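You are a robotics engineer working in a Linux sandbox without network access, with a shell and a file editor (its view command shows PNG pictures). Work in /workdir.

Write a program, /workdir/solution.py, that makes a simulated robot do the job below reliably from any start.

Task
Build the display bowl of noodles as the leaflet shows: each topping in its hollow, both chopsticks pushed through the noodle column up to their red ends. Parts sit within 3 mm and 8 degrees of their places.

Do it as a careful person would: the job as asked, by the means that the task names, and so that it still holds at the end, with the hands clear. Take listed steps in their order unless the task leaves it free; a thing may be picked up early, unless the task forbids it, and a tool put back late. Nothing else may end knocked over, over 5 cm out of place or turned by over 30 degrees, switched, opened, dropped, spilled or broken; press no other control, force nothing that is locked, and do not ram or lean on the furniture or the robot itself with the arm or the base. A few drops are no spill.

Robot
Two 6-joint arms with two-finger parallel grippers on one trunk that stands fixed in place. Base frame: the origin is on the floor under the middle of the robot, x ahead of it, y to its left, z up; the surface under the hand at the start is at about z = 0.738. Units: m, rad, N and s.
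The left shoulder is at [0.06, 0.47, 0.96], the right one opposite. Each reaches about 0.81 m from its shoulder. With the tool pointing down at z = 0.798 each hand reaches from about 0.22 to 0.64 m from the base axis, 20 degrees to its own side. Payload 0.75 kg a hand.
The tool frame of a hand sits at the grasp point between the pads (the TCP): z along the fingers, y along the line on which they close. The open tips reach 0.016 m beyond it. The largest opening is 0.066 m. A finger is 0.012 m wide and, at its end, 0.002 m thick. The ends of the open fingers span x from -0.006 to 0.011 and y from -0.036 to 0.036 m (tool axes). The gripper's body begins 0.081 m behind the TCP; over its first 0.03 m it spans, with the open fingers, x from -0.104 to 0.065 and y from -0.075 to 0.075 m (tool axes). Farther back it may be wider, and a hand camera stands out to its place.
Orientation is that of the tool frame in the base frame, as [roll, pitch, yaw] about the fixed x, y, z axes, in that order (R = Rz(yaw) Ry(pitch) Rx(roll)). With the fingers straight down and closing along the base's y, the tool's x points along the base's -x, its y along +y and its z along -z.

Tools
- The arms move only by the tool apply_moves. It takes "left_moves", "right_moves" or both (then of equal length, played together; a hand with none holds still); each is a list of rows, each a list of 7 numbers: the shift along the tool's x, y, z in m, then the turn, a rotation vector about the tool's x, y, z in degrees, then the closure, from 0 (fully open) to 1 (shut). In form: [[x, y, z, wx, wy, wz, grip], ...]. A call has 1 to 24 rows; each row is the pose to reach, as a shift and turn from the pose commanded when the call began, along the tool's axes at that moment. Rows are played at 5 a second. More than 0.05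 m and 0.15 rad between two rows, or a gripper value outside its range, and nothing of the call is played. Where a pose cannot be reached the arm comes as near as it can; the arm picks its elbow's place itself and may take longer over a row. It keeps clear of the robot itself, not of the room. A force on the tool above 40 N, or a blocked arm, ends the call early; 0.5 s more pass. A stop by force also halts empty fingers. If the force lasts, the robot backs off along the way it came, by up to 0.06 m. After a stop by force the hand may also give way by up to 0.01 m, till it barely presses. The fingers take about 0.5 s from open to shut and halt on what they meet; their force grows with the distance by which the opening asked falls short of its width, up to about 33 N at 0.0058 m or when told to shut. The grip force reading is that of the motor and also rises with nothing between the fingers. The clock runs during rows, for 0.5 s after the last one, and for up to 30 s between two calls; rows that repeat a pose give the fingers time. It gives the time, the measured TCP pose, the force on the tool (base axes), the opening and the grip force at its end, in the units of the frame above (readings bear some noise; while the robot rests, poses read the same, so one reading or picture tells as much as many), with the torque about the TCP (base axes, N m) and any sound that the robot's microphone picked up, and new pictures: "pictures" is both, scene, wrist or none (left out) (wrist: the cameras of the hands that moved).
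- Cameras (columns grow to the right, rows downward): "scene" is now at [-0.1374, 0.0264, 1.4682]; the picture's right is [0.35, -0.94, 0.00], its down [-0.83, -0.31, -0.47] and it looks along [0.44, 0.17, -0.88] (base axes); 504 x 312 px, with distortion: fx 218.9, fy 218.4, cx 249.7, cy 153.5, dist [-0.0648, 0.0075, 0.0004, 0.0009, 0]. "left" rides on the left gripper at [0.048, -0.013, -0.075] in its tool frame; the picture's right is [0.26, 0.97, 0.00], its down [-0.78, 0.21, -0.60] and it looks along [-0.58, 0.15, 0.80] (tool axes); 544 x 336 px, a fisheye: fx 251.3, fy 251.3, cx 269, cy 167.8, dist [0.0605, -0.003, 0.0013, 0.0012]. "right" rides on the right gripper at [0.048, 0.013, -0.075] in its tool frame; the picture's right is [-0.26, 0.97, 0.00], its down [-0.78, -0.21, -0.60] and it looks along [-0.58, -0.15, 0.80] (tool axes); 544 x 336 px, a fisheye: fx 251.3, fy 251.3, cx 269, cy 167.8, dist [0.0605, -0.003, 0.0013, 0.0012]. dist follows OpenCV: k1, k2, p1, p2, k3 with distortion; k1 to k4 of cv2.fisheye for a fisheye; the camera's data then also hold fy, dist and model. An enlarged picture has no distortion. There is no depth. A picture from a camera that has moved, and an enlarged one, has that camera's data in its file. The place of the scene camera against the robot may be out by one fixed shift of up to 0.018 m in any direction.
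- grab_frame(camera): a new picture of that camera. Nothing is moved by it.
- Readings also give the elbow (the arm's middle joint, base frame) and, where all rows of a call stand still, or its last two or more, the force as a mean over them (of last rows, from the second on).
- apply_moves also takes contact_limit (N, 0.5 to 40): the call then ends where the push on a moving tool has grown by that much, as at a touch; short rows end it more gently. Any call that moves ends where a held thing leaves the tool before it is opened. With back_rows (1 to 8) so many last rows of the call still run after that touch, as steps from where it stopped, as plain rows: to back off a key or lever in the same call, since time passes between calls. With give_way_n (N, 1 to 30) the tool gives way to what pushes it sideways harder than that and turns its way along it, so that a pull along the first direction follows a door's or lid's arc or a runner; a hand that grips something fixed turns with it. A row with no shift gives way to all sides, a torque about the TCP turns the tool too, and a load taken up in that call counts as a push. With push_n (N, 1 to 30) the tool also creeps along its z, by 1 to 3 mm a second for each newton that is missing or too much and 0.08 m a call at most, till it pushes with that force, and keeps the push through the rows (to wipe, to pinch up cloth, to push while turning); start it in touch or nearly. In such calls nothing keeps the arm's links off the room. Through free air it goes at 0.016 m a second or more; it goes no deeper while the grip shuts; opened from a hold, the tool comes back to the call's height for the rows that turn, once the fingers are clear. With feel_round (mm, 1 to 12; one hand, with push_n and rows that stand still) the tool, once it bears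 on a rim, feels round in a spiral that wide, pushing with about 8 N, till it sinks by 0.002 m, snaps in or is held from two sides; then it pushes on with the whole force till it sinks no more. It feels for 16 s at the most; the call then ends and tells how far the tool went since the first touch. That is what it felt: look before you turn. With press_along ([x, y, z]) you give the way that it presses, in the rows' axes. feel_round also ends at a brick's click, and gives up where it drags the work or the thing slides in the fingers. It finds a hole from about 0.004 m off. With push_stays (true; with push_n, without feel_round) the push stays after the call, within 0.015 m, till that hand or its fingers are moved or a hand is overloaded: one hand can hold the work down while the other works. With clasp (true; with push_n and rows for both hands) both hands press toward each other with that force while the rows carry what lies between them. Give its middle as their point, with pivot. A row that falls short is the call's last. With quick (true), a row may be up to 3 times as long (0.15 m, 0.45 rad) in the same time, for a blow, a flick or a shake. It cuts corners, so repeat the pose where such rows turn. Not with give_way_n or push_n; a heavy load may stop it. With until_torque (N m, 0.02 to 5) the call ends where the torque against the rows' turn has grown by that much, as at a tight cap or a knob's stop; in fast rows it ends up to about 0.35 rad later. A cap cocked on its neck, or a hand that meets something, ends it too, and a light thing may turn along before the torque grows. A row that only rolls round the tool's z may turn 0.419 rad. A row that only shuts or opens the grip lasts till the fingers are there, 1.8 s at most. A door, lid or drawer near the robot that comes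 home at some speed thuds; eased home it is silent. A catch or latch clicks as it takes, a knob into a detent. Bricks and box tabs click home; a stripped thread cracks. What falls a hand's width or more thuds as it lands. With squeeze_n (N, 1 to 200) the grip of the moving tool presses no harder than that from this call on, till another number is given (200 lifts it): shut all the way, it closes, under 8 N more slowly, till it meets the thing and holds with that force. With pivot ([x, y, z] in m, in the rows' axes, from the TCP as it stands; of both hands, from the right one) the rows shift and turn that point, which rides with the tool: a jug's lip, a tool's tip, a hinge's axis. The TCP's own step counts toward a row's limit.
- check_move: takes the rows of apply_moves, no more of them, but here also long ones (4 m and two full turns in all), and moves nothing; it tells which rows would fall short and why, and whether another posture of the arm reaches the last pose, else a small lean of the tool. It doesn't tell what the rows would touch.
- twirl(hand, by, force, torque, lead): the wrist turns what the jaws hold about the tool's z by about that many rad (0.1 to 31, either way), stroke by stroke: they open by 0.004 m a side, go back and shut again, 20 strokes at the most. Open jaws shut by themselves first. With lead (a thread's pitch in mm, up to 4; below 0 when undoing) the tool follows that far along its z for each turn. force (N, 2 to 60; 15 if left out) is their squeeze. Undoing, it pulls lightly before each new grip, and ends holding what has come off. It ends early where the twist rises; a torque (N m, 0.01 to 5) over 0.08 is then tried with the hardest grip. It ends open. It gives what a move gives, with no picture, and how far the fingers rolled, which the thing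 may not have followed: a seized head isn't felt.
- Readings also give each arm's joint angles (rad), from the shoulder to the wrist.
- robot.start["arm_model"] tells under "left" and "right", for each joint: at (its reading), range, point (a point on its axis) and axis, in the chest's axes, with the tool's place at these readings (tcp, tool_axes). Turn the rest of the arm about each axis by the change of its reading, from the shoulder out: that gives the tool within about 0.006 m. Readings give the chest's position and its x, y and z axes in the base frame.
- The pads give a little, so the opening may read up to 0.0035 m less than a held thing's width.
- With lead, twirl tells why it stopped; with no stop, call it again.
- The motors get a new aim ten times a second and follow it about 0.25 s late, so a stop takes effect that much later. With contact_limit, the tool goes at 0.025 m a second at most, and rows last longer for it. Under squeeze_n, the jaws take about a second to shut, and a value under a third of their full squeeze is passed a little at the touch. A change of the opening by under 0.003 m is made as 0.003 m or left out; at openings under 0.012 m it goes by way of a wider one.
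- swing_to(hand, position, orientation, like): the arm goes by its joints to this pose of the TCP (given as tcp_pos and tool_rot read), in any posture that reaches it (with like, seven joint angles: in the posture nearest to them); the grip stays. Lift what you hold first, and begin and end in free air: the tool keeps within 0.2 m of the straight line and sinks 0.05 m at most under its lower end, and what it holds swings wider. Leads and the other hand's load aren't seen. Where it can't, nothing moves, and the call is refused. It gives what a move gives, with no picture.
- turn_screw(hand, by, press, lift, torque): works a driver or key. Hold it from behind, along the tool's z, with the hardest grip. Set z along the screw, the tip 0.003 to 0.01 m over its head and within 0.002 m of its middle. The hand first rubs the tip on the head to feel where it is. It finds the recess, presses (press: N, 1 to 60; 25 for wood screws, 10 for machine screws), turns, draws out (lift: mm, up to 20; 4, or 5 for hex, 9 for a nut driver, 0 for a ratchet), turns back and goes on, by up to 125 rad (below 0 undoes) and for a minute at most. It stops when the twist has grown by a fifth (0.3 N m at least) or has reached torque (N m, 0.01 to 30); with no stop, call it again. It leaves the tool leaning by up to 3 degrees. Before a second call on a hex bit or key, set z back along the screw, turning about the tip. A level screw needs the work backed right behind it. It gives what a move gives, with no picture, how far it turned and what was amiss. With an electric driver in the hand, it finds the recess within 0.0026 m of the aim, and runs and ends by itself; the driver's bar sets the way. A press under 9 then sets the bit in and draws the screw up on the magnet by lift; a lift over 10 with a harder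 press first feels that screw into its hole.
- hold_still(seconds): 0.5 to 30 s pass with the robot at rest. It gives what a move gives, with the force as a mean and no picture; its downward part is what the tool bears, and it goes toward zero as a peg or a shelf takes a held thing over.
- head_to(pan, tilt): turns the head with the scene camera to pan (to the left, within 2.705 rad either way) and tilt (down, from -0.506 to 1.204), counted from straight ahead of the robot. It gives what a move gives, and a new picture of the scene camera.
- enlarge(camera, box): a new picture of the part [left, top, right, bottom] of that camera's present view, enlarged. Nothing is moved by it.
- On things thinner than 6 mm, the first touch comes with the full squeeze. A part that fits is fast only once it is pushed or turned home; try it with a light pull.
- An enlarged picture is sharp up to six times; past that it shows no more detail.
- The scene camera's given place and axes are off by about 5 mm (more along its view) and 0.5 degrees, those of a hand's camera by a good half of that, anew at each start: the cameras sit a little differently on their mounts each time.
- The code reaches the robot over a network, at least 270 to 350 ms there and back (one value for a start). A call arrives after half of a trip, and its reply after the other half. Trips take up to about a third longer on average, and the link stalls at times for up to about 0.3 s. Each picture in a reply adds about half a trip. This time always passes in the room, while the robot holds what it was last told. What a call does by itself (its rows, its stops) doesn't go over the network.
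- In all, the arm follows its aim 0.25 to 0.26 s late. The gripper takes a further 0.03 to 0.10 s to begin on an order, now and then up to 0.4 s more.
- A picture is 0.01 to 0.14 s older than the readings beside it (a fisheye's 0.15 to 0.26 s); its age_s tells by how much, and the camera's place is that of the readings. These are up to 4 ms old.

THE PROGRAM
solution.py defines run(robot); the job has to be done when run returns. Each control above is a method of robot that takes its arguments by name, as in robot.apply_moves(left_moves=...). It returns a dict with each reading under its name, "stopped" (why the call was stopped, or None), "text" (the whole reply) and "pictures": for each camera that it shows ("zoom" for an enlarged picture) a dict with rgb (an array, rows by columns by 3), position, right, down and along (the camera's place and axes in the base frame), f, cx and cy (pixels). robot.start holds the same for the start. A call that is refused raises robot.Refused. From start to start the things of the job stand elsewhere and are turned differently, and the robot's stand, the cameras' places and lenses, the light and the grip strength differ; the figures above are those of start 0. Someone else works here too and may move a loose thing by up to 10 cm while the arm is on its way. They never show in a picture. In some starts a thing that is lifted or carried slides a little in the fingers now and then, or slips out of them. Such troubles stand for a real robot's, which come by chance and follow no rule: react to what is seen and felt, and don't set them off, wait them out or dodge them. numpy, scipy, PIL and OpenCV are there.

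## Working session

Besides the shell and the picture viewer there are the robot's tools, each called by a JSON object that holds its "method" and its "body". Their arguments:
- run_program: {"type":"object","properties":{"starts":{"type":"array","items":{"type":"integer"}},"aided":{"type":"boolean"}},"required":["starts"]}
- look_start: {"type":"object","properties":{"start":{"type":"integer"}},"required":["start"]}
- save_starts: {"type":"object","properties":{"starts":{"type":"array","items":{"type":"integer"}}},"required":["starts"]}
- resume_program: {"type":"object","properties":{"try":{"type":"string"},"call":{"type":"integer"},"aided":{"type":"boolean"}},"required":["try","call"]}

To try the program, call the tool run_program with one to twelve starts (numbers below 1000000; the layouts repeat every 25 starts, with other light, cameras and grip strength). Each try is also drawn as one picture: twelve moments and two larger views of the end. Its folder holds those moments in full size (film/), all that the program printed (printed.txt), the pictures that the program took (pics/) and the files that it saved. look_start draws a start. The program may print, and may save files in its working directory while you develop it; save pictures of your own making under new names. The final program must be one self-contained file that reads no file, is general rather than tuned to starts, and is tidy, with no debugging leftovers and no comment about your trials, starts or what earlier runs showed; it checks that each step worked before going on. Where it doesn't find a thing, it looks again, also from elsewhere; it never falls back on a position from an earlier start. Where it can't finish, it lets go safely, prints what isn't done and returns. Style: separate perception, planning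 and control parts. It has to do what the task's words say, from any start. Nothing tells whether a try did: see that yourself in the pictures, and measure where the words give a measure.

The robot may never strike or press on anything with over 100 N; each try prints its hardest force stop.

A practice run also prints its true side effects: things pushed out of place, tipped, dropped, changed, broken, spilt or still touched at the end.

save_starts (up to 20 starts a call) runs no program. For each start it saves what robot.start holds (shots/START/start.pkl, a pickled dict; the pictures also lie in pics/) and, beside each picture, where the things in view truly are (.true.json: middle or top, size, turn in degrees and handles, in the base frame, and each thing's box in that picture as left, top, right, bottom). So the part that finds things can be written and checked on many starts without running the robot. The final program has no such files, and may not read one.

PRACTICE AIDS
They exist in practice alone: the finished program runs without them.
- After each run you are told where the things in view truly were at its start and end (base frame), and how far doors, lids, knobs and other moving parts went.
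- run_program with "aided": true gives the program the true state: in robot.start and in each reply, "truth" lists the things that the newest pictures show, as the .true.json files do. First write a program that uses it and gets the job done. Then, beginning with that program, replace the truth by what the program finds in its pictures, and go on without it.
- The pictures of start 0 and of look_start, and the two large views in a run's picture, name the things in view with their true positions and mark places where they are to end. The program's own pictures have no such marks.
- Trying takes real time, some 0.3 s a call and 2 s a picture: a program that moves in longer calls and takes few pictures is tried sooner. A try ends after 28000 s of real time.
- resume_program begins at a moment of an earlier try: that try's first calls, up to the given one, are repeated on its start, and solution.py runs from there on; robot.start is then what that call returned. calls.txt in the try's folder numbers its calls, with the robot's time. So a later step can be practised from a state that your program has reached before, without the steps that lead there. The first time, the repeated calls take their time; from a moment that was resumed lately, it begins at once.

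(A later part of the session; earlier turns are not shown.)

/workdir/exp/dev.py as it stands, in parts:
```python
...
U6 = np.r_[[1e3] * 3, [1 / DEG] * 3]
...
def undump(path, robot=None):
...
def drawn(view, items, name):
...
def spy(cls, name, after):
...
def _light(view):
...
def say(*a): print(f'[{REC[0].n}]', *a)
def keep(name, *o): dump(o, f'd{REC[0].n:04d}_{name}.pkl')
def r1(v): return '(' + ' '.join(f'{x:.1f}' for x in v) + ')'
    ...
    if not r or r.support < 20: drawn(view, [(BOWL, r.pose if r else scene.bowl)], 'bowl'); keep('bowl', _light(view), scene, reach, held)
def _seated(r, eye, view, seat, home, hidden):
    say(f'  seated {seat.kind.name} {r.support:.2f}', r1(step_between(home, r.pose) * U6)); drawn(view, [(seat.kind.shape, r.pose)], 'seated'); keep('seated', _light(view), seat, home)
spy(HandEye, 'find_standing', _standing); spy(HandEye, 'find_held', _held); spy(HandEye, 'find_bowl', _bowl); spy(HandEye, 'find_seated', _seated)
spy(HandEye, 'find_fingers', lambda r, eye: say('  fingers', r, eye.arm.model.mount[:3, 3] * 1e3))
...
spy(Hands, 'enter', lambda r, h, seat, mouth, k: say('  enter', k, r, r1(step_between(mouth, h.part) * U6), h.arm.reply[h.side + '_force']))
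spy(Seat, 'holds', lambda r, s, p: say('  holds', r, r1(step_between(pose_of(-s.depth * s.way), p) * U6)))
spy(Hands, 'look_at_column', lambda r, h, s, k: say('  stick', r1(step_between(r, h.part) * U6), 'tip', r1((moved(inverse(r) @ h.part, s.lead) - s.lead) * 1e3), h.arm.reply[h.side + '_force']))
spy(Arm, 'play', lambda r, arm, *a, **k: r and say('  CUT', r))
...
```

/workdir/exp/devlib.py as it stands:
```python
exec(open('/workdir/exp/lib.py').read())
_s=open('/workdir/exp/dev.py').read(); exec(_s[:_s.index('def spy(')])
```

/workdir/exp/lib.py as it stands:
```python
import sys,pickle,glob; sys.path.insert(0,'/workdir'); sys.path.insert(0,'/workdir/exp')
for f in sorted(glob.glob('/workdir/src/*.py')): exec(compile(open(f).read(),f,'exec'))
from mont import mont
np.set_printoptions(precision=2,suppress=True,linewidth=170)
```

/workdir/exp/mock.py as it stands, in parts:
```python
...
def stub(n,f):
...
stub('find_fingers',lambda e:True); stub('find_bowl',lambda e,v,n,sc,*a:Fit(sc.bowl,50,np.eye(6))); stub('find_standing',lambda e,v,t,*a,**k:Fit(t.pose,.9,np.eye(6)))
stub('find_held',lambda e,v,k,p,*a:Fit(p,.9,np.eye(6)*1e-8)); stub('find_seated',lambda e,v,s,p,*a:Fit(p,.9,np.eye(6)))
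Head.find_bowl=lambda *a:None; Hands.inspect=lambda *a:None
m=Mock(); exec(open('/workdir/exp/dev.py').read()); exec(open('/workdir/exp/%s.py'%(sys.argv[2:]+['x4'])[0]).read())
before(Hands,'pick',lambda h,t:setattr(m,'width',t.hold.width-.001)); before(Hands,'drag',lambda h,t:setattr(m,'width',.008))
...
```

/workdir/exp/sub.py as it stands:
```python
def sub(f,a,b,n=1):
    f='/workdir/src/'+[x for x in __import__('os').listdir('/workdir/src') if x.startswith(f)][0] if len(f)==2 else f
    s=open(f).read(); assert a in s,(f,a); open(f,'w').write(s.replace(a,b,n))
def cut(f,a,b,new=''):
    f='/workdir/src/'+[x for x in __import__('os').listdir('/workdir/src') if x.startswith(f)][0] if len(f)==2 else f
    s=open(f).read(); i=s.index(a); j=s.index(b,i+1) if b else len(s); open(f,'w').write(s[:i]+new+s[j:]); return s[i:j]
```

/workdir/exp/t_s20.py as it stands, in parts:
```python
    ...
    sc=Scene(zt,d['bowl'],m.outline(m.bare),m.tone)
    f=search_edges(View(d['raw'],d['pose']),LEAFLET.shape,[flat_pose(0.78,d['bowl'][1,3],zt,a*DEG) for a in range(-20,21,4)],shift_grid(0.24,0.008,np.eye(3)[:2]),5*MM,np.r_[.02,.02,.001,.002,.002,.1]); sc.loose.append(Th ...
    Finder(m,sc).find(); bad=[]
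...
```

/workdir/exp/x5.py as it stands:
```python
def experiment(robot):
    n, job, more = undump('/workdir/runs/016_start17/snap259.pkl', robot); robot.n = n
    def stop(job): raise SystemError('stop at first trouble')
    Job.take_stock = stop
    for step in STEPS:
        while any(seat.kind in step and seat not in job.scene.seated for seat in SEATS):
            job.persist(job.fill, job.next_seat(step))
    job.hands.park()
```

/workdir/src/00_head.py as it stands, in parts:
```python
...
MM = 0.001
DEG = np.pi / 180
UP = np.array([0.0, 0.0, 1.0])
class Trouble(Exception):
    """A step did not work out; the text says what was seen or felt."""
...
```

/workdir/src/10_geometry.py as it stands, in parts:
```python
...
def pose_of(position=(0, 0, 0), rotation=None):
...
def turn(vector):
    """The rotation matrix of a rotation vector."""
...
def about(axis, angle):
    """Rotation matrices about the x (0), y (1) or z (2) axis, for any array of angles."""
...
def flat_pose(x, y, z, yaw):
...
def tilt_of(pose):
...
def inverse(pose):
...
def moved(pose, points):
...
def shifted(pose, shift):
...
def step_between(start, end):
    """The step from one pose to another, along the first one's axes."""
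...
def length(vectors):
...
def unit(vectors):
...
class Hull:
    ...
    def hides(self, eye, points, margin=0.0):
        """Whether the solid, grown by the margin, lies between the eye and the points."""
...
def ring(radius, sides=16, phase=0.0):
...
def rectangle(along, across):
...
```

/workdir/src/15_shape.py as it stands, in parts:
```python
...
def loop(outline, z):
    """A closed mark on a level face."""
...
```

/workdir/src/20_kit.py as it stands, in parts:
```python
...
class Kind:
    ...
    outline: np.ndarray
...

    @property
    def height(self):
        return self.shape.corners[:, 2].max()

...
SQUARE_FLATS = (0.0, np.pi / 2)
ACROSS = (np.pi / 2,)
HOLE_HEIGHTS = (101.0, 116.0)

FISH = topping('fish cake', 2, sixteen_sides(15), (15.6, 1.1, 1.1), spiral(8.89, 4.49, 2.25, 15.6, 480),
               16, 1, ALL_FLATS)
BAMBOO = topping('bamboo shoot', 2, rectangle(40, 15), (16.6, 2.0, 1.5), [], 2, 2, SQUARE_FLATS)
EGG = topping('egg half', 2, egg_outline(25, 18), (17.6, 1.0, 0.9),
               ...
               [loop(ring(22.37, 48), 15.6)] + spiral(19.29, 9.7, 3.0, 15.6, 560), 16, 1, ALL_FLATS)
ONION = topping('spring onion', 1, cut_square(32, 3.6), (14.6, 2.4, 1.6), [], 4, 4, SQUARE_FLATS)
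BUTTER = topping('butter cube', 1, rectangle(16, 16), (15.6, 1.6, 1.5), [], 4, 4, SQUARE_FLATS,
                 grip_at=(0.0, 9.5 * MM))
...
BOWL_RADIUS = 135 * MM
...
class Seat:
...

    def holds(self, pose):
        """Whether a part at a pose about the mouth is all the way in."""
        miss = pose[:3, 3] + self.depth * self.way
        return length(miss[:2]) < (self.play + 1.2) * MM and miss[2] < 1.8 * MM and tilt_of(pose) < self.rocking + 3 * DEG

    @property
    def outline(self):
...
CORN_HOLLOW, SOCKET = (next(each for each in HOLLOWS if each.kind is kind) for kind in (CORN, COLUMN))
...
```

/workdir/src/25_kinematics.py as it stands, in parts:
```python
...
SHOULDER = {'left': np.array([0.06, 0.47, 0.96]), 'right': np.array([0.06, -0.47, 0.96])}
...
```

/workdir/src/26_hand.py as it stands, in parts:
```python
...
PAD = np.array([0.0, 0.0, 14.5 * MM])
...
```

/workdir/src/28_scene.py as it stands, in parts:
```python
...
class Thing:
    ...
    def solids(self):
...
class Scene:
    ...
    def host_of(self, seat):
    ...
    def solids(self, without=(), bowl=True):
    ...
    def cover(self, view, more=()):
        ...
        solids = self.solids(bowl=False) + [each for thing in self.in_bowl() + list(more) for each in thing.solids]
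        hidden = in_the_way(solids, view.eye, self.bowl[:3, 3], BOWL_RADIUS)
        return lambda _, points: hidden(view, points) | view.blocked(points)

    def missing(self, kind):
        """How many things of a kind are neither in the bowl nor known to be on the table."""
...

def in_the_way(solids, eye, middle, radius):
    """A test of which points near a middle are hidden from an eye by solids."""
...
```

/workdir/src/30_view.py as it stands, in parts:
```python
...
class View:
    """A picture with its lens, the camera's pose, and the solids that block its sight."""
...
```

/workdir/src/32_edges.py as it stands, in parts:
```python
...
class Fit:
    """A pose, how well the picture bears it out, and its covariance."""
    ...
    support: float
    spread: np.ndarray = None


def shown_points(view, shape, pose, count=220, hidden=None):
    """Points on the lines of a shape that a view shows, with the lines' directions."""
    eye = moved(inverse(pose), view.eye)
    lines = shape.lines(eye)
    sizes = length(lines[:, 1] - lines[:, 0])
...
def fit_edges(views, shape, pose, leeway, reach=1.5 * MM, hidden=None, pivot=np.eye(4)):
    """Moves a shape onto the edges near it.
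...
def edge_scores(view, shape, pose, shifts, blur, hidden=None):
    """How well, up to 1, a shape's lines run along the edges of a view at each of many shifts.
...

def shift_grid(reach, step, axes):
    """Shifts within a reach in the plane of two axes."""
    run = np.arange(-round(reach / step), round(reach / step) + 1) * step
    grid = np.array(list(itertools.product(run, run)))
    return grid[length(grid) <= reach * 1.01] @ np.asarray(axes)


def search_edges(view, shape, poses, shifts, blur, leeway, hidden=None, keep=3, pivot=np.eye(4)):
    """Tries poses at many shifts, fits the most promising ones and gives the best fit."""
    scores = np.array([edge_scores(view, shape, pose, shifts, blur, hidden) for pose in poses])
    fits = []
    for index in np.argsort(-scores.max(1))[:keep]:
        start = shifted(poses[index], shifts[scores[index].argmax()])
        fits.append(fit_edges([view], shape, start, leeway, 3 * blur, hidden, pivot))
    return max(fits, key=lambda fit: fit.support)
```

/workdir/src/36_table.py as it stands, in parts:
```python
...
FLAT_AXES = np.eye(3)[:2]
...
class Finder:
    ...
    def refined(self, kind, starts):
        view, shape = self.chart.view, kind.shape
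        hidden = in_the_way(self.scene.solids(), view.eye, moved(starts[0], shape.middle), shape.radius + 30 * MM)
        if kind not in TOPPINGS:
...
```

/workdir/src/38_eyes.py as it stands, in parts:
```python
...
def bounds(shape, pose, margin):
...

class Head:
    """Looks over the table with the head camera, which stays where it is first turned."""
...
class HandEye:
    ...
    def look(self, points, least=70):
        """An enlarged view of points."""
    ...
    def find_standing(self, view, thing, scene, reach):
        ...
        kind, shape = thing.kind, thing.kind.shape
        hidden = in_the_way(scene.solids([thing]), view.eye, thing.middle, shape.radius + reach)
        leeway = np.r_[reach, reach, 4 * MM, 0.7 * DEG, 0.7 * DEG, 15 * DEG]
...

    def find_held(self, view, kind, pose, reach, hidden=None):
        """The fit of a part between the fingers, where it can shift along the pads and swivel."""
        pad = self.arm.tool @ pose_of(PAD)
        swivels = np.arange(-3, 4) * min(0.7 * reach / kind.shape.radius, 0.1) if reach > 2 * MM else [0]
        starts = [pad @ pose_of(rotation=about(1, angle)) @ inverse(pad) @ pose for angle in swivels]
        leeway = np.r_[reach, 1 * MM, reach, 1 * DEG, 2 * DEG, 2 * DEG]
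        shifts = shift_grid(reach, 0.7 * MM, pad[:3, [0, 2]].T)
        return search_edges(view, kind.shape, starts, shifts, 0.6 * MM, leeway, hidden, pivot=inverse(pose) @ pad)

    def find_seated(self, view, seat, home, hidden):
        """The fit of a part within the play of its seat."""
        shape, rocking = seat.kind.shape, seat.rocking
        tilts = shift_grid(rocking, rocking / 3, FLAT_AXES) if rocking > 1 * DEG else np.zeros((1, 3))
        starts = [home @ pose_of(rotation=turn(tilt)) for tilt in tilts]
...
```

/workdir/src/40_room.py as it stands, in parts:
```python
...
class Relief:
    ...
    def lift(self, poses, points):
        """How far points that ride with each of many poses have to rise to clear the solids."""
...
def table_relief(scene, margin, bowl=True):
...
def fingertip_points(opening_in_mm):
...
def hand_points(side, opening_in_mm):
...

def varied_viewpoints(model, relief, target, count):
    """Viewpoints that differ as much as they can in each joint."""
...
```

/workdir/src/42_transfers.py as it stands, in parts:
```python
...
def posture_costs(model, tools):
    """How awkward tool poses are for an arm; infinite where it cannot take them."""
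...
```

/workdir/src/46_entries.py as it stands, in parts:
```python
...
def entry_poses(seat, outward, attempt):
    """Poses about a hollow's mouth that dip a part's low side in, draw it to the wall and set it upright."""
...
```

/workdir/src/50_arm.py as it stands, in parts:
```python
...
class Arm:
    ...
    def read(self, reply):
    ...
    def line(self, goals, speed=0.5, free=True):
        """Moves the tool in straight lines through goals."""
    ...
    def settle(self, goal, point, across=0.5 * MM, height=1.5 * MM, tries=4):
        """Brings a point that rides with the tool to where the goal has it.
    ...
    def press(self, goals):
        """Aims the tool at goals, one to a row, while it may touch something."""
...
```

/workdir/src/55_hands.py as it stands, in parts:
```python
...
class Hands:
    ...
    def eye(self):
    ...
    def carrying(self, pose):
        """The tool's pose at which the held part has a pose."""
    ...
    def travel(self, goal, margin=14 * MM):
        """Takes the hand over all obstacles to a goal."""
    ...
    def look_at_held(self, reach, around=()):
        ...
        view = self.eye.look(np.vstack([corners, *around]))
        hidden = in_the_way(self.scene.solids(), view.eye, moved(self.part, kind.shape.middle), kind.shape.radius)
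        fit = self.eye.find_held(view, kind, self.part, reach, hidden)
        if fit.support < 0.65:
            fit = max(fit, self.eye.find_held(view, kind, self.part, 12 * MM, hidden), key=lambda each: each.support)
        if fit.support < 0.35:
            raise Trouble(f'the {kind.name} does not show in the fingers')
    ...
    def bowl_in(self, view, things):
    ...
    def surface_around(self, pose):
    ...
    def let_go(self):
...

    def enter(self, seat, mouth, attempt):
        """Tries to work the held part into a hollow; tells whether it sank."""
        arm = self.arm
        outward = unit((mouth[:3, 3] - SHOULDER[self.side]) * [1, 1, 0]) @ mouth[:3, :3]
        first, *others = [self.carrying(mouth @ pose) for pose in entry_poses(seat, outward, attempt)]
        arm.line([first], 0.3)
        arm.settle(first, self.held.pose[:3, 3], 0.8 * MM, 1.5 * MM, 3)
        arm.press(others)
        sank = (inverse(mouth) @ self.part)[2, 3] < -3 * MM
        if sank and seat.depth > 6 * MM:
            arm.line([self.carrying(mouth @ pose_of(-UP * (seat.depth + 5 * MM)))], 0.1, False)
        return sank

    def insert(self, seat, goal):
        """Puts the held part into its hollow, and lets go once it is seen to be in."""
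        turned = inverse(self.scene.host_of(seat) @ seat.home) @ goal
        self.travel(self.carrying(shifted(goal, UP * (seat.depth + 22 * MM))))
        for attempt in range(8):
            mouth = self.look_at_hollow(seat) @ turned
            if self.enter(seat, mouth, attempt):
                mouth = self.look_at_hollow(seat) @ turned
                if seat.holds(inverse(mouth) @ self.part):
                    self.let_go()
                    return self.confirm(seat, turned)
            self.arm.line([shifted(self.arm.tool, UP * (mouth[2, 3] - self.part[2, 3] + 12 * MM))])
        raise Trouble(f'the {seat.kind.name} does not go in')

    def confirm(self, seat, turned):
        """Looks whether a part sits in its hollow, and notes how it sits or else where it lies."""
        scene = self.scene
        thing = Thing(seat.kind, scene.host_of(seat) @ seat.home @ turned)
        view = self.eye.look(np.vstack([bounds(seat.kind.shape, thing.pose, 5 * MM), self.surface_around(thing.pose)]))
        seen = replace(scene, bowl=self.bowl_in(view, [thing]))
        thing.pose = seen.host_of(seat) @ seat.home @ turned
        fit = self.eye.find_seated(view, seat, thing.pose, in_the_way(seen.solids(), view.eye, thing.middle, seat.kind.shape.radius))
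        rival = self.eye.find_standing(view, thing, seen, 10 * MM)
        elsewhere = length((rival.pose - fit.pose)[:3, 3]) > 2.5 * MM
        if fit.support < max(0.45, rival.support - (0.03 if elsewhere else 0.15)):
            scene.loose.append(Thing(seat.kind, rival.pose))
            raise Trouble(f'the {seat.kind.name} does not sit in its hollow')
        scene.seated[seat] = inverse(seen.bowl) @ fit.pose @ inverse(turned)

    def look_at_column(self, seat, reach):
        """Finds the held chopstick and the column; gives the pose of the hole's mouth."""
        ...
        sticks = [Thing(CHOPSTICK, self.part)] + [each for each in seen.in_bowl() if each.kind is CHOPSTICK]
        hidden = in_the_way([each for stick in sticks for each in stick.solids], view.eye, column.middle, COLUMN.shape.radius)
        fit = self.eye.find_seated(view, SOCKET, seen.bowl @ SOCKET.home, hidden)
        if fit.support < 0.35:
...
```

View /tmp/m.png

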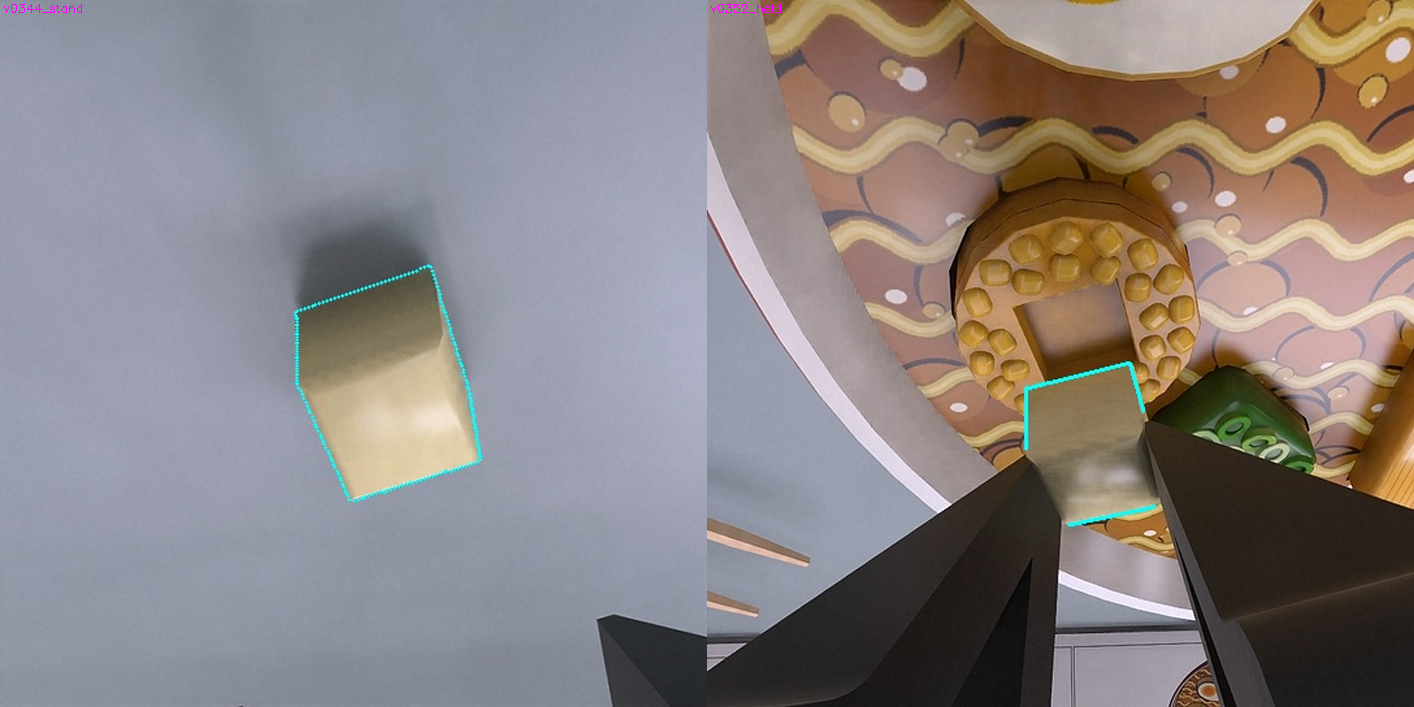

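```bash
cd /workdir && cat > /tmp/e.py <<'E'
exec(open('/workdir/exp/sub.py').read())
sub('20',"(16.6, 2.0, 1.5), [], 2, 2,","(16.6, 2.0, 1.5), [loop(rectangle(37.7, 7.7), 16.6)], 2, 2,")
sub('20',"(14.6, 2.4, 1.6), [], 4, 4, SQUARE_FLATS)","""(14.6, 2.4, 1.6),
                [loop(ring(r, 12) + at, 14.7) for at in PALE_RINGS for r in (3.55, 1.9)], 4, 1, SQUARE_FLATS)""")
sub('20',"HOLE_HEIGHTS = (101.0, 116.0)\n","HOLE_HEIGHTS = (101.0, 116.0)\nPALE_RINGS = ((-3.2, 10.8), (3.7, 3.7), (-10.9, -3.6), (10.7, -2.5), (-3.8, -10.6))\n")
cut('20',"    def holds(self, pose)","    @property\n    def outline(self):\n        return moved(self.mouth",'''    def holds(self, pose):
        """Whether a part at a pose about its home is all the way in."""
        return length(pose[:2, 3]) < (self.play + 1.2) * MM and pose[2, 3] < 1.4 * MM and tilt_of(pose) < self.rocking + 3 * DEG

''')
sub('32',"""    spread: np.ndarray = None

""","""    spread: np.ndarray = None

    def unless(self, rival):
        \"\"\"This fit, unless a rival is clearly better.\"\"\"
        return rival if rival.support > self.support + 0.05 else self

""")
cut('38',"    def find_held","    def find_seated",'''    def find_held(self, view, kind, pose, reach, hidden=None):
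        """The fit of a part between the fingers, where it can shift along the pads and swivel."""
        def fit(swivels, reach):
            starts = [pad @ pose_of(rotation=about(1, angle)) @ inverse(pad) @ pose for angle in swivels]
            leeway = np.r_[reach, 1 * MM, reach, 1 * DEG, 2 * DEG, 2 * DEG]
            shifts = shift_grid(reach, 0.7 * MM, pad[:3, [0, 2]].T)
            return search_edges(view, kind.shape, starts, shifts, 0.6 * MM, leeway, hidden, pivot=inverse(pose) @ pad)

        pad, step = self.arm.tool @ pose_of(PAD), min(2 * MM / kind.shape.radius, 4 * DEG)
        best = fit([0], reach).unless(fit(np.arange(-4, 5) * step, reach + 2 * MM))
        return best if best.support > 0.65 else best.unless(fit(np.arange(-24 * DEG, 25 * DEG, step), 12 * MM))

''')
sub('55',"""        if fit.support < 0.65:
            fit = max(fit, self.eye.find_held(view, kind, self.part, 12 * MM, hidden), key=lambda each: each.support)
""","")
cut('55',"    def enter(","    def look_at_column",'''    def enter(self, seat, mouth, attempt):
        """Tries to work the held part into a hollow's mouth; tells whether it sank."""
        arm = self.arm
        outward = unit((mouth[:3, 3] - SHOULDER[self.side]) * [1, 1, 0]) @ mouth[:3, :3]
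        first, *others = [self.carrying(mouth @ pose) for pose in entry_poses(seat, outward, attempt)]
        arm.line([first], 0.3)
        arm.settle(first, self.held.pose[:3, 3], 0.8 * MM, 1.5 * MM, 3)
        arm.press(others)
        return (inverse(mouth) @ self.part)[2, 3] < (-3.8 if attempt < 2 else -3) * MM

    def insert(self, seat, goal):
        """Puts the held part into its hollow, and lets go."""
        arm = self.arm
        turned = inverse(self.scene.host_of(seat) @ seat.home) @ goal
        self.travel(self.carrying(shifted(goal, UP * (seat.depth + 22 * MM))))
        for attempt in range(8):
            mouth = self.look_at_hollow(seat) @ turned
            if self.enter(seat, mouth, attempt):
                break
            arm.line([shifted(arm.tool, UP * 12 * MM)])
        else:
            raise Trouble(f'the {seat.kind.name} does not go in')
        if seat.depth > 6 * MM:
            arm.line([self.carrying(mouth @ pose_of(-UP * (seat.depth + 5 * MM)))], 0.1, False)
        self.let_go()
        self.confirm(seat, turned)

    def look_in_bowl(self, thing):
        """A view of a thing in the bowl, with the camera placed by the noodles that it shows."""
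        view = self.eye.look(np.vstack([bounds(thing.kind.shape, thing.pose, 5 * MM), self.surface_around(thing.pose)]))
        view.pose = self.scene.bowl @ inverse(self.bowl_in(view, [thing])) @ view.pose
        return view

    def confirm(self, seat, turned):
        """Looks from two sides whether a part sits in its hollow; notes how it sits or else where it lies."""
        scene, arm = self.scene, self.arm
        thing = Thing(seat.kind, scene.host_of(seat) @ seat.home @ turned)
        views = [self.look_in_bowl(thing)]
        self.travel(second_viewpoint(arm.model, table_relief(scene, 10 * MM), arm.tool, thing.middle))
        views.append(self.look_in_bowl(thing))
        fit = find_seated(views, seat, thing.pose, scene.solids())
        fit = fit.unless(find_lying(views, thing, scene.solids()))
        if fit.support < 0.45 or not seat.holds(inverse(thing.pose) @ fit.pose):
            scene.loose.append(Thing(seat.kind, fit.pose))
            raise Trouble(f'the {seat.kind.name} does not sit in its hollow')
        scene.seated[seat] = inverse(scene.bowl) @ fit.pose @ inverse(turned)

''')
E
python3 /tmp/e.py; cat > /tmp/a.py <<'E'
exec(open('/workdir/exp/devlib.py').read()); import glob
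for f in sorted(glob.glob('runs/01[67]_start*/d*held.pkl')):
    view,kind,pose,reach,tool=undump(f); pad=tool@pose_of(PAD); out=[]
    if kind not in (BAMBOO,ONION): continue
    for a in range(-20,21,4):
        s=pad@pose_of(rotation=about(1,a*DEG))@inverse(pad)@pose
        fit=max([search_edges(view,kind.shape,[s@T],shift_grid(5*MM,.7*MM,pad[:3,[0,2]].T),.6*MM,np.r_[4*MM,1*MM,4*MM,1*DEG,1*DEG,2*DEG],pivot=inverse(pose@T)@pad) for T in [flat_pose(0,0,0,k*np.pi/2) for k in range(4 if kind is ONION else 1)]],key=lambda f:f.support)
        out.append(fit.support)
    print(f[5:-9],kind.name[:5],(np.array(out)*100).round().astype(int))
E
timeout 500 python3 /tmp/a.py
```

```text
016_start0/d0086 bambo [61 73 71 73 85 85 75 66 66 56 53]
016_start0/d0144 bambo [46 62 67 71 73 76 65 63 56 53 53]
016_start0/d0163 bambo [64 68 69 70 76 76 74 59 54 62 63]
016_start17/d0050 bambo [56 68 67 71 84 86 65 64 61 62 63]
016_start17/d0064 bambo [64 67 65 72 82 81 63 58 62 65 62]
016_start17/d0078 sprin [39 44 50 66 80 81 79 53 44 45 43]
016_start17/d0106 bambo [60 70 68 63 77 80 70 71 63 52 58]
016_start17/d0126 bambo [72 68 72 75 75 83 76 77 62 59 61]
017_start17/d0284 sprin [67 69 69 82 85 82 80 67 57 50 47]
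017_start17/d0289 sprin [51 52 57 59 60 56 62 67 85 85 82]
017_start17/d0295 sprin [58 61 59 66 79 84 84 83 68 54 41]
```

```bash
cd /workdir && cat > /tmp/e.py <<'E'
exec(open('/workdir/exp/sub.py').read()); import re,glob
cut('28',"def in_the_way",None,'''def in_the_way(solids, middle, radius):
    """A test of which points within a radius of a middle are hidden from a view by solids."""
    middles = np.reshape([moved(pose, solid.middle) for solid, pose in solids], (-1, 3))
    spans = radius + np.array([solid.radius for solid, _ in solids])

    def hidden(view, points):
        way, offsets = unit(middle - view.eye), middles - view.eye
        mask = np.zeros(points.shape[:-1], bool)
        for index in np.flatnonzero((length(np.cross(offsets, way)) < spans) & ((middles - middle) @ way < spans)):
            solid, back = solids[index][0], inverse(solids[index][1])
            mask |= solid.hides(moved(back, view.eye), moved(back, points), 0.5 * MM)
        return mask

    return hidden
''')
sub('28',"in_the_way(solids, view.eye, self.bowl[:3, 3], BOWL_RADIUS)","in_the_way(solids, self.bowl[:3, 3], BOWL_RADIUS)")
sub('28',"    def missing(",'''    def screen(self, thing, reach=10 * MM):
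        """A test of which points of a thing the other things hide from a view."""
        return in_the_way(self.solids([thing]), thing.middle, thing.kind.shape.radius + reach)

    def missing(''')
cut('32',"def shift_grid",None,'''def shift_grid(reach, step, axes):
    """Shifts within a reach along some axes."""
    run = np.arange(-round(reach / step), round(reach / step) + 1) * step
    grid = np.array(list(itertools.product(run, repeat=len(axes))))
    return grid[length(grid) <= reach * 1.01] @ np.asarray(axes)


def search_edges(views, shape, poses, shifts, blur, leeway, hidden=None, keep=3, pivot=np.eye(4)):
    """Tries poses at many shifts, fits the most promising ones and gives the best fit."""
    scores = np.array([sum(edge_scores(view, shape, pose, shifts, blur, hidden) for view in views) for pose in poses])
    fits = []
    for index in np.argsort(-scores.max(1))[:keep]:
        start = shifted(poses[index], shifts[scores[index].argmax()])
        fits.append(fit_edges(views, shape, start, leeway, 3 * blur, hidden, pivot))
    return max(fits, key=lambda fit: fit.support)
''')
for f in ('src/36_table.py','src/38_eyes.py'):
    s=open(f).read(); s=re.sub(r'search_edges\((view|whole),',r'search_edges([\1],',s); open(f,'w').write(s)
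sub('exp/t_s20.py',"search_edges(View(d['raw'],d['pose']),","search_edges([View(d['raw'],d['pose'])],")
sub('36',"in_the_way(self.scene.solids(), view.eye, moved(starts[0], shape.middle), shape.radius + 30 * MM)","self.scene.screen(Thing(kind, starts[0]), 30 * MM)")
sub('38',"in_the_way(scene.solids([thing]), view.eye, thing.middle, shape.radius + reach)","scene.screen(thing, reach)")
cut('38',"\n    def find_seated",None)
sub('38',"class Head:",'''def find_seated(views, seat, home, hidden):
    """The fit of a part within the play of its seat."""
    rocking = seat.rocking
    tilts = shift_grid(rocking, rocking / 3, FLAT_AXES) if rocking > 1 * DEG else np.zeros((1, 3))
    starts = [home @ pose_of(rotation=turn(tilt)) for tilt in tilts]
    leeway = np.r_[np.full(3, 0.5 * MM), rocking / 2, rocking / 2, 2 * DEG]
    return search_edges(views, seat.kind.shape, starts, shift_grid(1 * MM, 0.5 * MM, FLAT_AXES), 0.5 * MM, leeway, hidden)


def find_askew(views, thing, hidden):
    """The fit of a thing that may lie tilted and a little off, from two views or more."""
    shape, middle = thing.kind.shape, pose_of(thing.kind.shape.middle)
    step = min(3 * MM / shape.radius, 8 * DEG)
    starts = [thing.pose @ middle @ pose_of(rotation=turn(tilt)) @ inverse(middle) for tilt in shift_grid(2 * step, step, FLAT_AXES)]
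    leeway = np.r_[np.full(3, 5 * MM), np.full(3, 5 * DEG)]
    return search_edges(views, shape, starts, shift_grid(7 * MM, 1 * MM, np.eye(3)), 0.8 * MM, leeway, hidden, pivot=middle)


class Head:''')
sub('40',"def varied_viewpoints",'''def second_viewpoint(model, relief, tool, target):
    """A tool pose near a given one from which the hand's camera sees a target from another side."""
    way = unit((tool @ model.mount)[:3, 3] - target)
    tools = np.array([pose_of(target, turn(22 * DEG * unit(np.cross(way, side)))) @ shifted(tool, way * back - target)
                      for side in at_height(ring(1, 12), 0) for back in (0, 20 * MM, 50 * MM)])
    eyes = (tools @ model.mount)[:, :3, 3] - target
    lifts = np.maximum(relief.lift(tools, np.vstack([hand_points(model.side, 50), fingertip_points(30)[::5]])), 0)
    costs = np.minimum(posture_costs(model, tools), 50) + 300 * lifts + 10 * length(eyes) - 3 * unit(eyes)[:, 2]
    return shifted(tools, UP * lifts[:, None])[costs.argmin()]


def varied_viewpoints''')
sub('55',"""        hidden = in_the_way(self.scene.solids(), view.eye, moved(self.part, kind.shape.middle), kind.shape.radius)
        fit = self.eye.find_held(view, kind, self.part, reach, hidden)""","""        fit = self.eye.find_held(view, kind, self.part, reach, self.scene.screen(Thing(kind, self.part)))""")
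cut('55',"    def look_in_bowl","    def look_at_column",'''    def look_in_bowl(self, thing):
        """A view of a thing in the bowl, with the camera placed by the noodles that it shows."""
        view = self.eye.look(np.vstack([bounds(thing.kind.shape, thing.pose, 5 * MM), self.surface_around(thing.pose)]))
        view.pose = self.scene.bowl @ inverse(self.bowl_in(view, [])) @ view.pose
        return view

    def confirm(self, seat, turned):
        """Looks from two sides whether a part sits in its hollow; notes how it sits or else where it lies."""
        scene, arm = self.scene, self.arm
        home = scene.host_of(seat) @ seat.home @ turned
        thing = Thing(seat.kind, home)
        scene.loose.append(thing)
        views = [self.look_in_bowl(thing)]
        self.travel(second_viewpoint(arm.model, table_relief(scene, 10 * MM), arm.tool, thing.middle), 8 * MM)
        views.append(self.look_in_bowl(thing))
        fit = find_seated(views, seat, home, scene.screen(thing)).unless(find_askew(views, thing, scene.screen(thing)))
        thing.pose = fit.pose
        if fit.support < 0.45 or not seat.holds(inverse(home) @ fit.pose):
            raise Trouble(f'the {seat.kind.name} does not sit in its hollow')
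        scene.loose.remove(thing)
        scene.seated[seat] = inverse(scene.bowl) @ fit.pose @ inverse(turned)

''')
sub('55',"for each in stick.solids], view.eye, column.middle","for each in stick.solids], column.middle")
sub('55',"self.eye.find_seated(view, SOCKET","find_seated([view], SOCKET")
cut('exp/dev.py',"def _seated","spy(HandEye, 'find_standing'",'''_fs, _fa = find_seated, find_askew
def find_seated(views, seat, home, hidden):
    r = _fs(views, seat, home, hidden); say(f'  seated {seat.kind.name} {r.support:.2f}', r1(step_between(home, r.pose) * U6))
    for k, view in enumerate(views): drawn(view, [(seat.kind.shape, r.pose)], f'seated{k}')
    keep('seated', [_light(v) for v in views], seat, home); return r
def find_askew(views, thing, hidden):
    r = _fa(views, thing, hidden); say(f'  askew {r.support:.2f}', r1(step_between(thing.pose, r.pose) * U6)); return r
''')
sub('exp/dev.py',"; spy(HandEye, 'find_seated', _seated)","")
cut('exp/dev.py',"spy(Seat, 'holds'","spy(Hands, 'look_at_column'")
sub('exp/mock.py',"; stub('find_seated',lambda e,v,s,p,*a:Fit(p,.9,np.eye(6)))","\n_a,_b=find_seated,find_askew\nfind_seated=lambda v,s,p,h:(_a(v,s,p,h),Fit(p,.9,np.eye(6)))[1]; find_askew=lambda v,t,h:(t.kind is FISH and _b(v,t,h),Fit(t.pose,.9,np.eye(6)))[1]")
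E
python3 /tmp/e.py; ls runs/017_start17/snap*; sed -i 's#016_start17/snap259#017_start17/snap339#' exp/x5.py; ./build_exp.sh x5; timeout 400 python3 exp/mock.py 17 | tail -8
```

```text
runs/017_start17/snap259.pkl
runs/017_start17/snap275.pkl
runs/017_start17/snap299.pkl
runs/017_start17/snap318.pkl
runs/017_start17/snap339.pkl
[392]   seated noodle column 0.90 (0.0 0.0 0.0 0.0 0.0 0.0)
[392]   stick (-9.0 -0.0 -0.0 0.0 0.0 0.0) tip (-9.0 -0.0 -0.0) [0, 0, 0]
[394]   bowl (50, '(0.0 0.0 0.0 0.0 0.0 0.0)')
[395]   held 0.90 (-0.0 0.0 0.0 0.0 0.0 0.0) sd (0.1 0.1 0.1 0.0 0.0 0.0)
[395]   seated noodle column 0.90 (0.0 0.0 0.0 0.0 0.0 0.0)
[395]   stick (-81.0 0.0 -0.0 -0.0 -0.0 -0.0) tip (-81.0 0.0 -0.0) [0, 0, 0]
[395]   let go (16.9 7.9 98.0) [0, 0, 0]
 calls 400 t 696 real 39
```

{"method": "resume_program", "body": {"try": "017_start17", "call": 339, "aided": true}}

```text
start 17: the program ran to its end; ended at 893 s after 99 calls; force stops 0; side effects: model stick is still touched; picture: runs/018_start17/film.png
truly, at the start (base frame, m): red display bowl middle [0.442, 0.088, 0.782], turned -90.0 degrees; plastic pork slice middle [0.325, 0.387, 0.747], turned 66.0 degrees; plastic pork slice middle [0.483, 0.469, 0.747], turned 115.0 degrees; plastic pork slice middle [0.263, 0.477, 0.747], turned -5.0 degrees; plastic egg half middle [0.411, 0.349, 0.748], turned -14.0 degrees; plastic egg half middle [0.667, 0.33, 0.748], turned 52.0 degrees; plastic fish cake middle [0.402, 0.412, 0.747], turned 129.0 degrees; plastic fish cake middle [0.33, 0.526, 0.747], turned 133.0 degrees; plastic mushroom middle [0.57, 0.512, 0.75], turned 150.0 degrees; plastic sweetcorn heap middle [0.369, -0.292, 0.747], turned -7.0 degrees; plastic butter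 cube middle [0.578, -0.081, 0.747], turned 113.0 degrees; plastic spring onion heap middle [0.356, -0.119, 0.747], turned 179.0 degrees; plastic bamboo shoot middle [0.449, -0.094, 0.748], turned 129.0 degrees; plastic bamboo shoot middle [0.252, 0.076, 0.748], turned -32.0 degrees; plastic seaweed sheet middle [0.529, 0.309, 0.777], turned -86.0 degrees; plastic seaweed sheet middle [0.523, 0.388, 0.777], turned -86.0 degrees
truly, at the end (base frame, m): red display bowl middle [0.352, 0.012, 0.782], turned -78.0 degrees; plastic pork slice middle [0.266, 0.004, 0.813], turned 45.0 degrees; plastic pork slice middle [0.341, 0.098, 0.813], turned 3.0 degrees; plastic pork slice middle [0.285, 0.066, 0.813], turned -65.0 degrees; plastic egg half middle [0.339, -0.072, 0.814], turned 81.0 degrees; plastic egg half middle [0.294, -0.051, 0.814], turned 46.0 degrees; plastic fish cake middle [0.327, -0.014, 0.813], turned 85.0 degrees; plastic fish cake middle [0.32, 0.032, 0.813], turned 130.0 degrees; plastic mushroom middle [0.399, 0.088, 0.816], turned 85.0 degrees; plastic sweetcorn heap middle [0.395, -0.065, 0.813], turned 119.0 degrees; plastic butter cube middle [0.395, -0.064, 0.824], turned 119.0 degrees; plastic spring onion heap middle [0.424, -0.026, 0.813], turned -29.0 degrees; plastic bamboo shoot middle [0.405, 0.046, 0.814], turned 12.0 degrees; plastic bamboo shoot middle [0.411, 0.016, 0.814], turned 13.0 degrees; plastic seaweed sheet middle [0.451, 0.005, 0.825], turned 86.0 degrees; plastic seaweed sheet middle [0.44, 0.059, 0.825], turned 118.0 degrees
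Trouble: the noodle column does not stand in its socket; Traceback (most recent call last):; Traceback (most recent call last):;  calls 438 t 889.9 real 303
```

```bash
cd /workdir; cut -c1-150 runs/018_start17/trace.txt | head -120; python3 mont.py /tmp/m.png 5 0.56 $(ls runs/018_start17/v*.jpg | tail -15)
```

```text
[339] MOVE butter cube right (573.0 -68.0) [15] t=0
[344]   standing butter cube 0.80 (-0.4 -0.4 -1.3 0.1 -0.5 2.7)
[347]   picked butter cube w 14.9 cost 3.5 pitch -20 15
[349]   held 0.60 (2.1 -0.2 0.1 0.6 0.9 -0.2) sd (0.2 0.1 0.4 0.9 1.8 0.8)
[349]   bowl (88, '(-0.5 0.9 -0.5 -0.1 -0.2 0.2)')
[352]   enter 0 True (1.7 0.4 -4.6 -0.0 -0.4 0.1) [2.6, 4.3, 10.2]
[352]   let go (83.3 28.4 5.1) [2.6, 4.3, 10.2]
[356]   bowl (110, '(-0.4 1.0 -0.4 0.1 -0.1 0.3)')
[358]   bowl (125, '(-0.3 1.0 -0.6 0.1 -0.3 0.3)')
[358]   seated butter cube 0.84 (0.9 0.5 0.8 0.1 -0.0 1.3)
[358]   askew 0.84 (1.0 0.6 0.9 0.8 -0.6 1.4)
[358] MOVE seaweed sheet left (525.8 322.6) [12] t=732.6
[363]   standing seaweed sheet 0.80 (-0.1 1.5 1.2 0.3 -0.1 -2.2)
[367]   picked seaweed sheet w 2.8 cost 0.7 pitch 20 12
[370]   held 0.70 (-0.0 -0.3 -2.9 0.1 0.2 0.1) sd (0.2 0.1 0.8 0.2 0.2 0.2)
[370]   bowl (49, '(-0.4 0.2 0.0 -0.2 0.0 0.4)')
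[374]   enter 0 False (1.9 3.2 -1.2 0.6 -0.9 -0.2) [18.2, -16.3, 0.2]
[376]   held 0.86 (0.1 -0.2 -0.7 -0.0 -0.1 -0.0) sd (0.3 0.2 1.2 0.1 0.2 0.2)
[376]   bowl (45, '(-0.2 0.3 0.0 -0.1 0.1 0.4)')
[378]   enter 1 True (1.6 0.2 -4.6 0.2 -0.2 0.0) [-16.3, 15.0, 0.1]
[379]   let go (28.1 96.5 -15.6) [1.5, -1.6, 4.9]
[383]   bowl (55, '(-0.5 0.6 0.1 -0.0 0.2 0.3)')
[385]   bowl (59, '(0.1 0.1 -0.4 0.2 -0.1 0.4)')
[385]   seated seaweed sheet 0.62 (0.2 -0.3 -0.1 1.7 -0.6 0.6)
[385]   askew 0.82 (-0.0 0.3 -5.0 2.6 0.1 0.0)
[385] MOVE seaweed sheet left (520.4 402.6) [13] t=787.1
[388]   standing seaweed sheet 0.84 (-0.0 3.2 -0.3 -1.2 -0.2 -2.7)
[393]   picked seaweed sheet w 2.8 cost 0.4 pitch -0 13
[396]   held 0.76 (-0.1 0.1 -0.4 -0.0 -0.1 0.2) sd (0.4 0.3 1.6 0.2 0.4 0.3)
[396]   bowl (82, '(-0.7 0.2 0.2 -0.1 0.1 0.5)')
[401]   enter 0 True (-0.6 0.2 -8.4 -0.0 -0.0 -0.2) [18.1, -18.9, -1.8]
[402]   let go (-29.5 96.3 -17.1) [1.4, -2.2, 3.2]
[406]   bowl (59, '(-0.4 0.5 -0.1 0.1 0.1 0.5)')
[408]   bowl (56, '(0.1 0.2 0.3 0.1 0.3 0.6)')
[408]   seated seaweed sheet 0.65 (0.1 0.2 -0.3 -0.2 -0.8 -0.3)
[408]   askew 0.83 (-0.5 -0.7 -5.7 -1.4 0.1 -0.3)
[408] MOVE noodle column right (294.5 -221.6) [14] t=828.8
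[413]   standing noodle column 0.69 (-0.3 1.9 -3.4 0.3 0.3 4.0)
[415]   picked noodle column w 21.4 cost 0.2 pitch 10 14
[417]   held 0.67 (2.5 -0.2 0.1 -0.2 -0.5 0.8) sd (0.1 0.1 0.2 0.1 0.1 0.2)
[417]   bowl (146, '(-0.3 0.9 -0.3 0.2 0.1 0.4)')
[420]   enter 0 True (-0.0 0.1 -10.1 -0.1 0.3 0.4) [14.3, 21.4, -1.9]
[421]   let go (-1.0 8.6 -20.1) [3.3, 3.8, 6.3]
[425]   bowl (180, '(-0.2 1.0 -0.7 0.1 -0.0 0.4)')
[427]   bowl (200, '(0.2 1.1 -0.3 -0.1 0.1 0.4)')
[427]   seated noodle column 0.59 (0.5 -0.3 -0.7 0.1 -0.2 -1.8)
[427]   askew 0.70 (0.7 -0.2 -2.5 0.0 -0.4 -2.3)
[427] MOVE chopstick right (563.4 -213.0) [16] t=870.5
[430]   standing chopstick 0.79 (-2.9 0.4 -5.4 0.4 -0.1 0.0)
[434]   picked chopstick w 6.8 cost 0.0 pitch -0 16
[436]   bowl None
[437]   bowl (21, '(-0.7 0.2 0.1 0.1 0.0 0.3)')
[438]   held 0.91 (0.7 0.0 2.8 -0.0 -0.3 -0.2) sd (4.0 0.3 1.2 0.7 1.7 0.4)
[438]   seated noodle column 0.00 (-0.2 -1.0 0.0 -3.8 0.0 0.0)
Trouble: the noodle column does not stand in its socket
Traceback (most recent call last):
  File "solution.py", line 2399, in persist
    return action(*arguments)
  File "solution.py", line 2460, in fill
    self.move(transfer, [seat])
    ~~~~~~~~~^^^^^^^^^^^^^^^^^^
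  File "solution.py", line 2578, in new
    first(self, *a, **k); return old(self, *a, **k)
                                 ~~~^^^^^^^^^^^^^^^
  File "solution.py", line 2478, in move
    hands.thread(transfer.seat)
    ~~~~~~~~~~~~^^^^^^^^^^^^^^^
  File "solution.py", line 2327, in thread
    mouth = self.look_at_column(seat, 4 * MM)
  File "solution.py", line 2535, in new
    r = old(self, *a, **k); after(r, self, *a, **k); return r
  File "solution.py", line 2314, in look_at_column
    raise Trouble('the noodle column does not stand in its socket')
<run_path>.Trouble: the noodle column does not stand in its socket

During handling of the above exception, another exception occurred:

Traceback (most recent call last):
  File "solution.py", line 2595, in run
    try: experiment(r)
         ~~~~~~~~~~^^^
  File "solution.py", line 2607, in experiment
    job.persist(job.fill, job.next_seat(step))
    ~~~~~~~~~~~^^^^^^^^^^^^^^^^^^^^^^^^^^^^^^^
  File "solution.py", line 2404, in persist
    self.take_stock()
    ~~~~~~~~~~~~~~~^^
  File "solution.py", line 2603, in stop
    def stop(job): raise SystemError('stop at first trouble')
                   ^^^^^^^^^^^^^^^^^^^^^^^^^^^^^^^^^^^^^^^^^^
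SystemError: stop at first trouble
```

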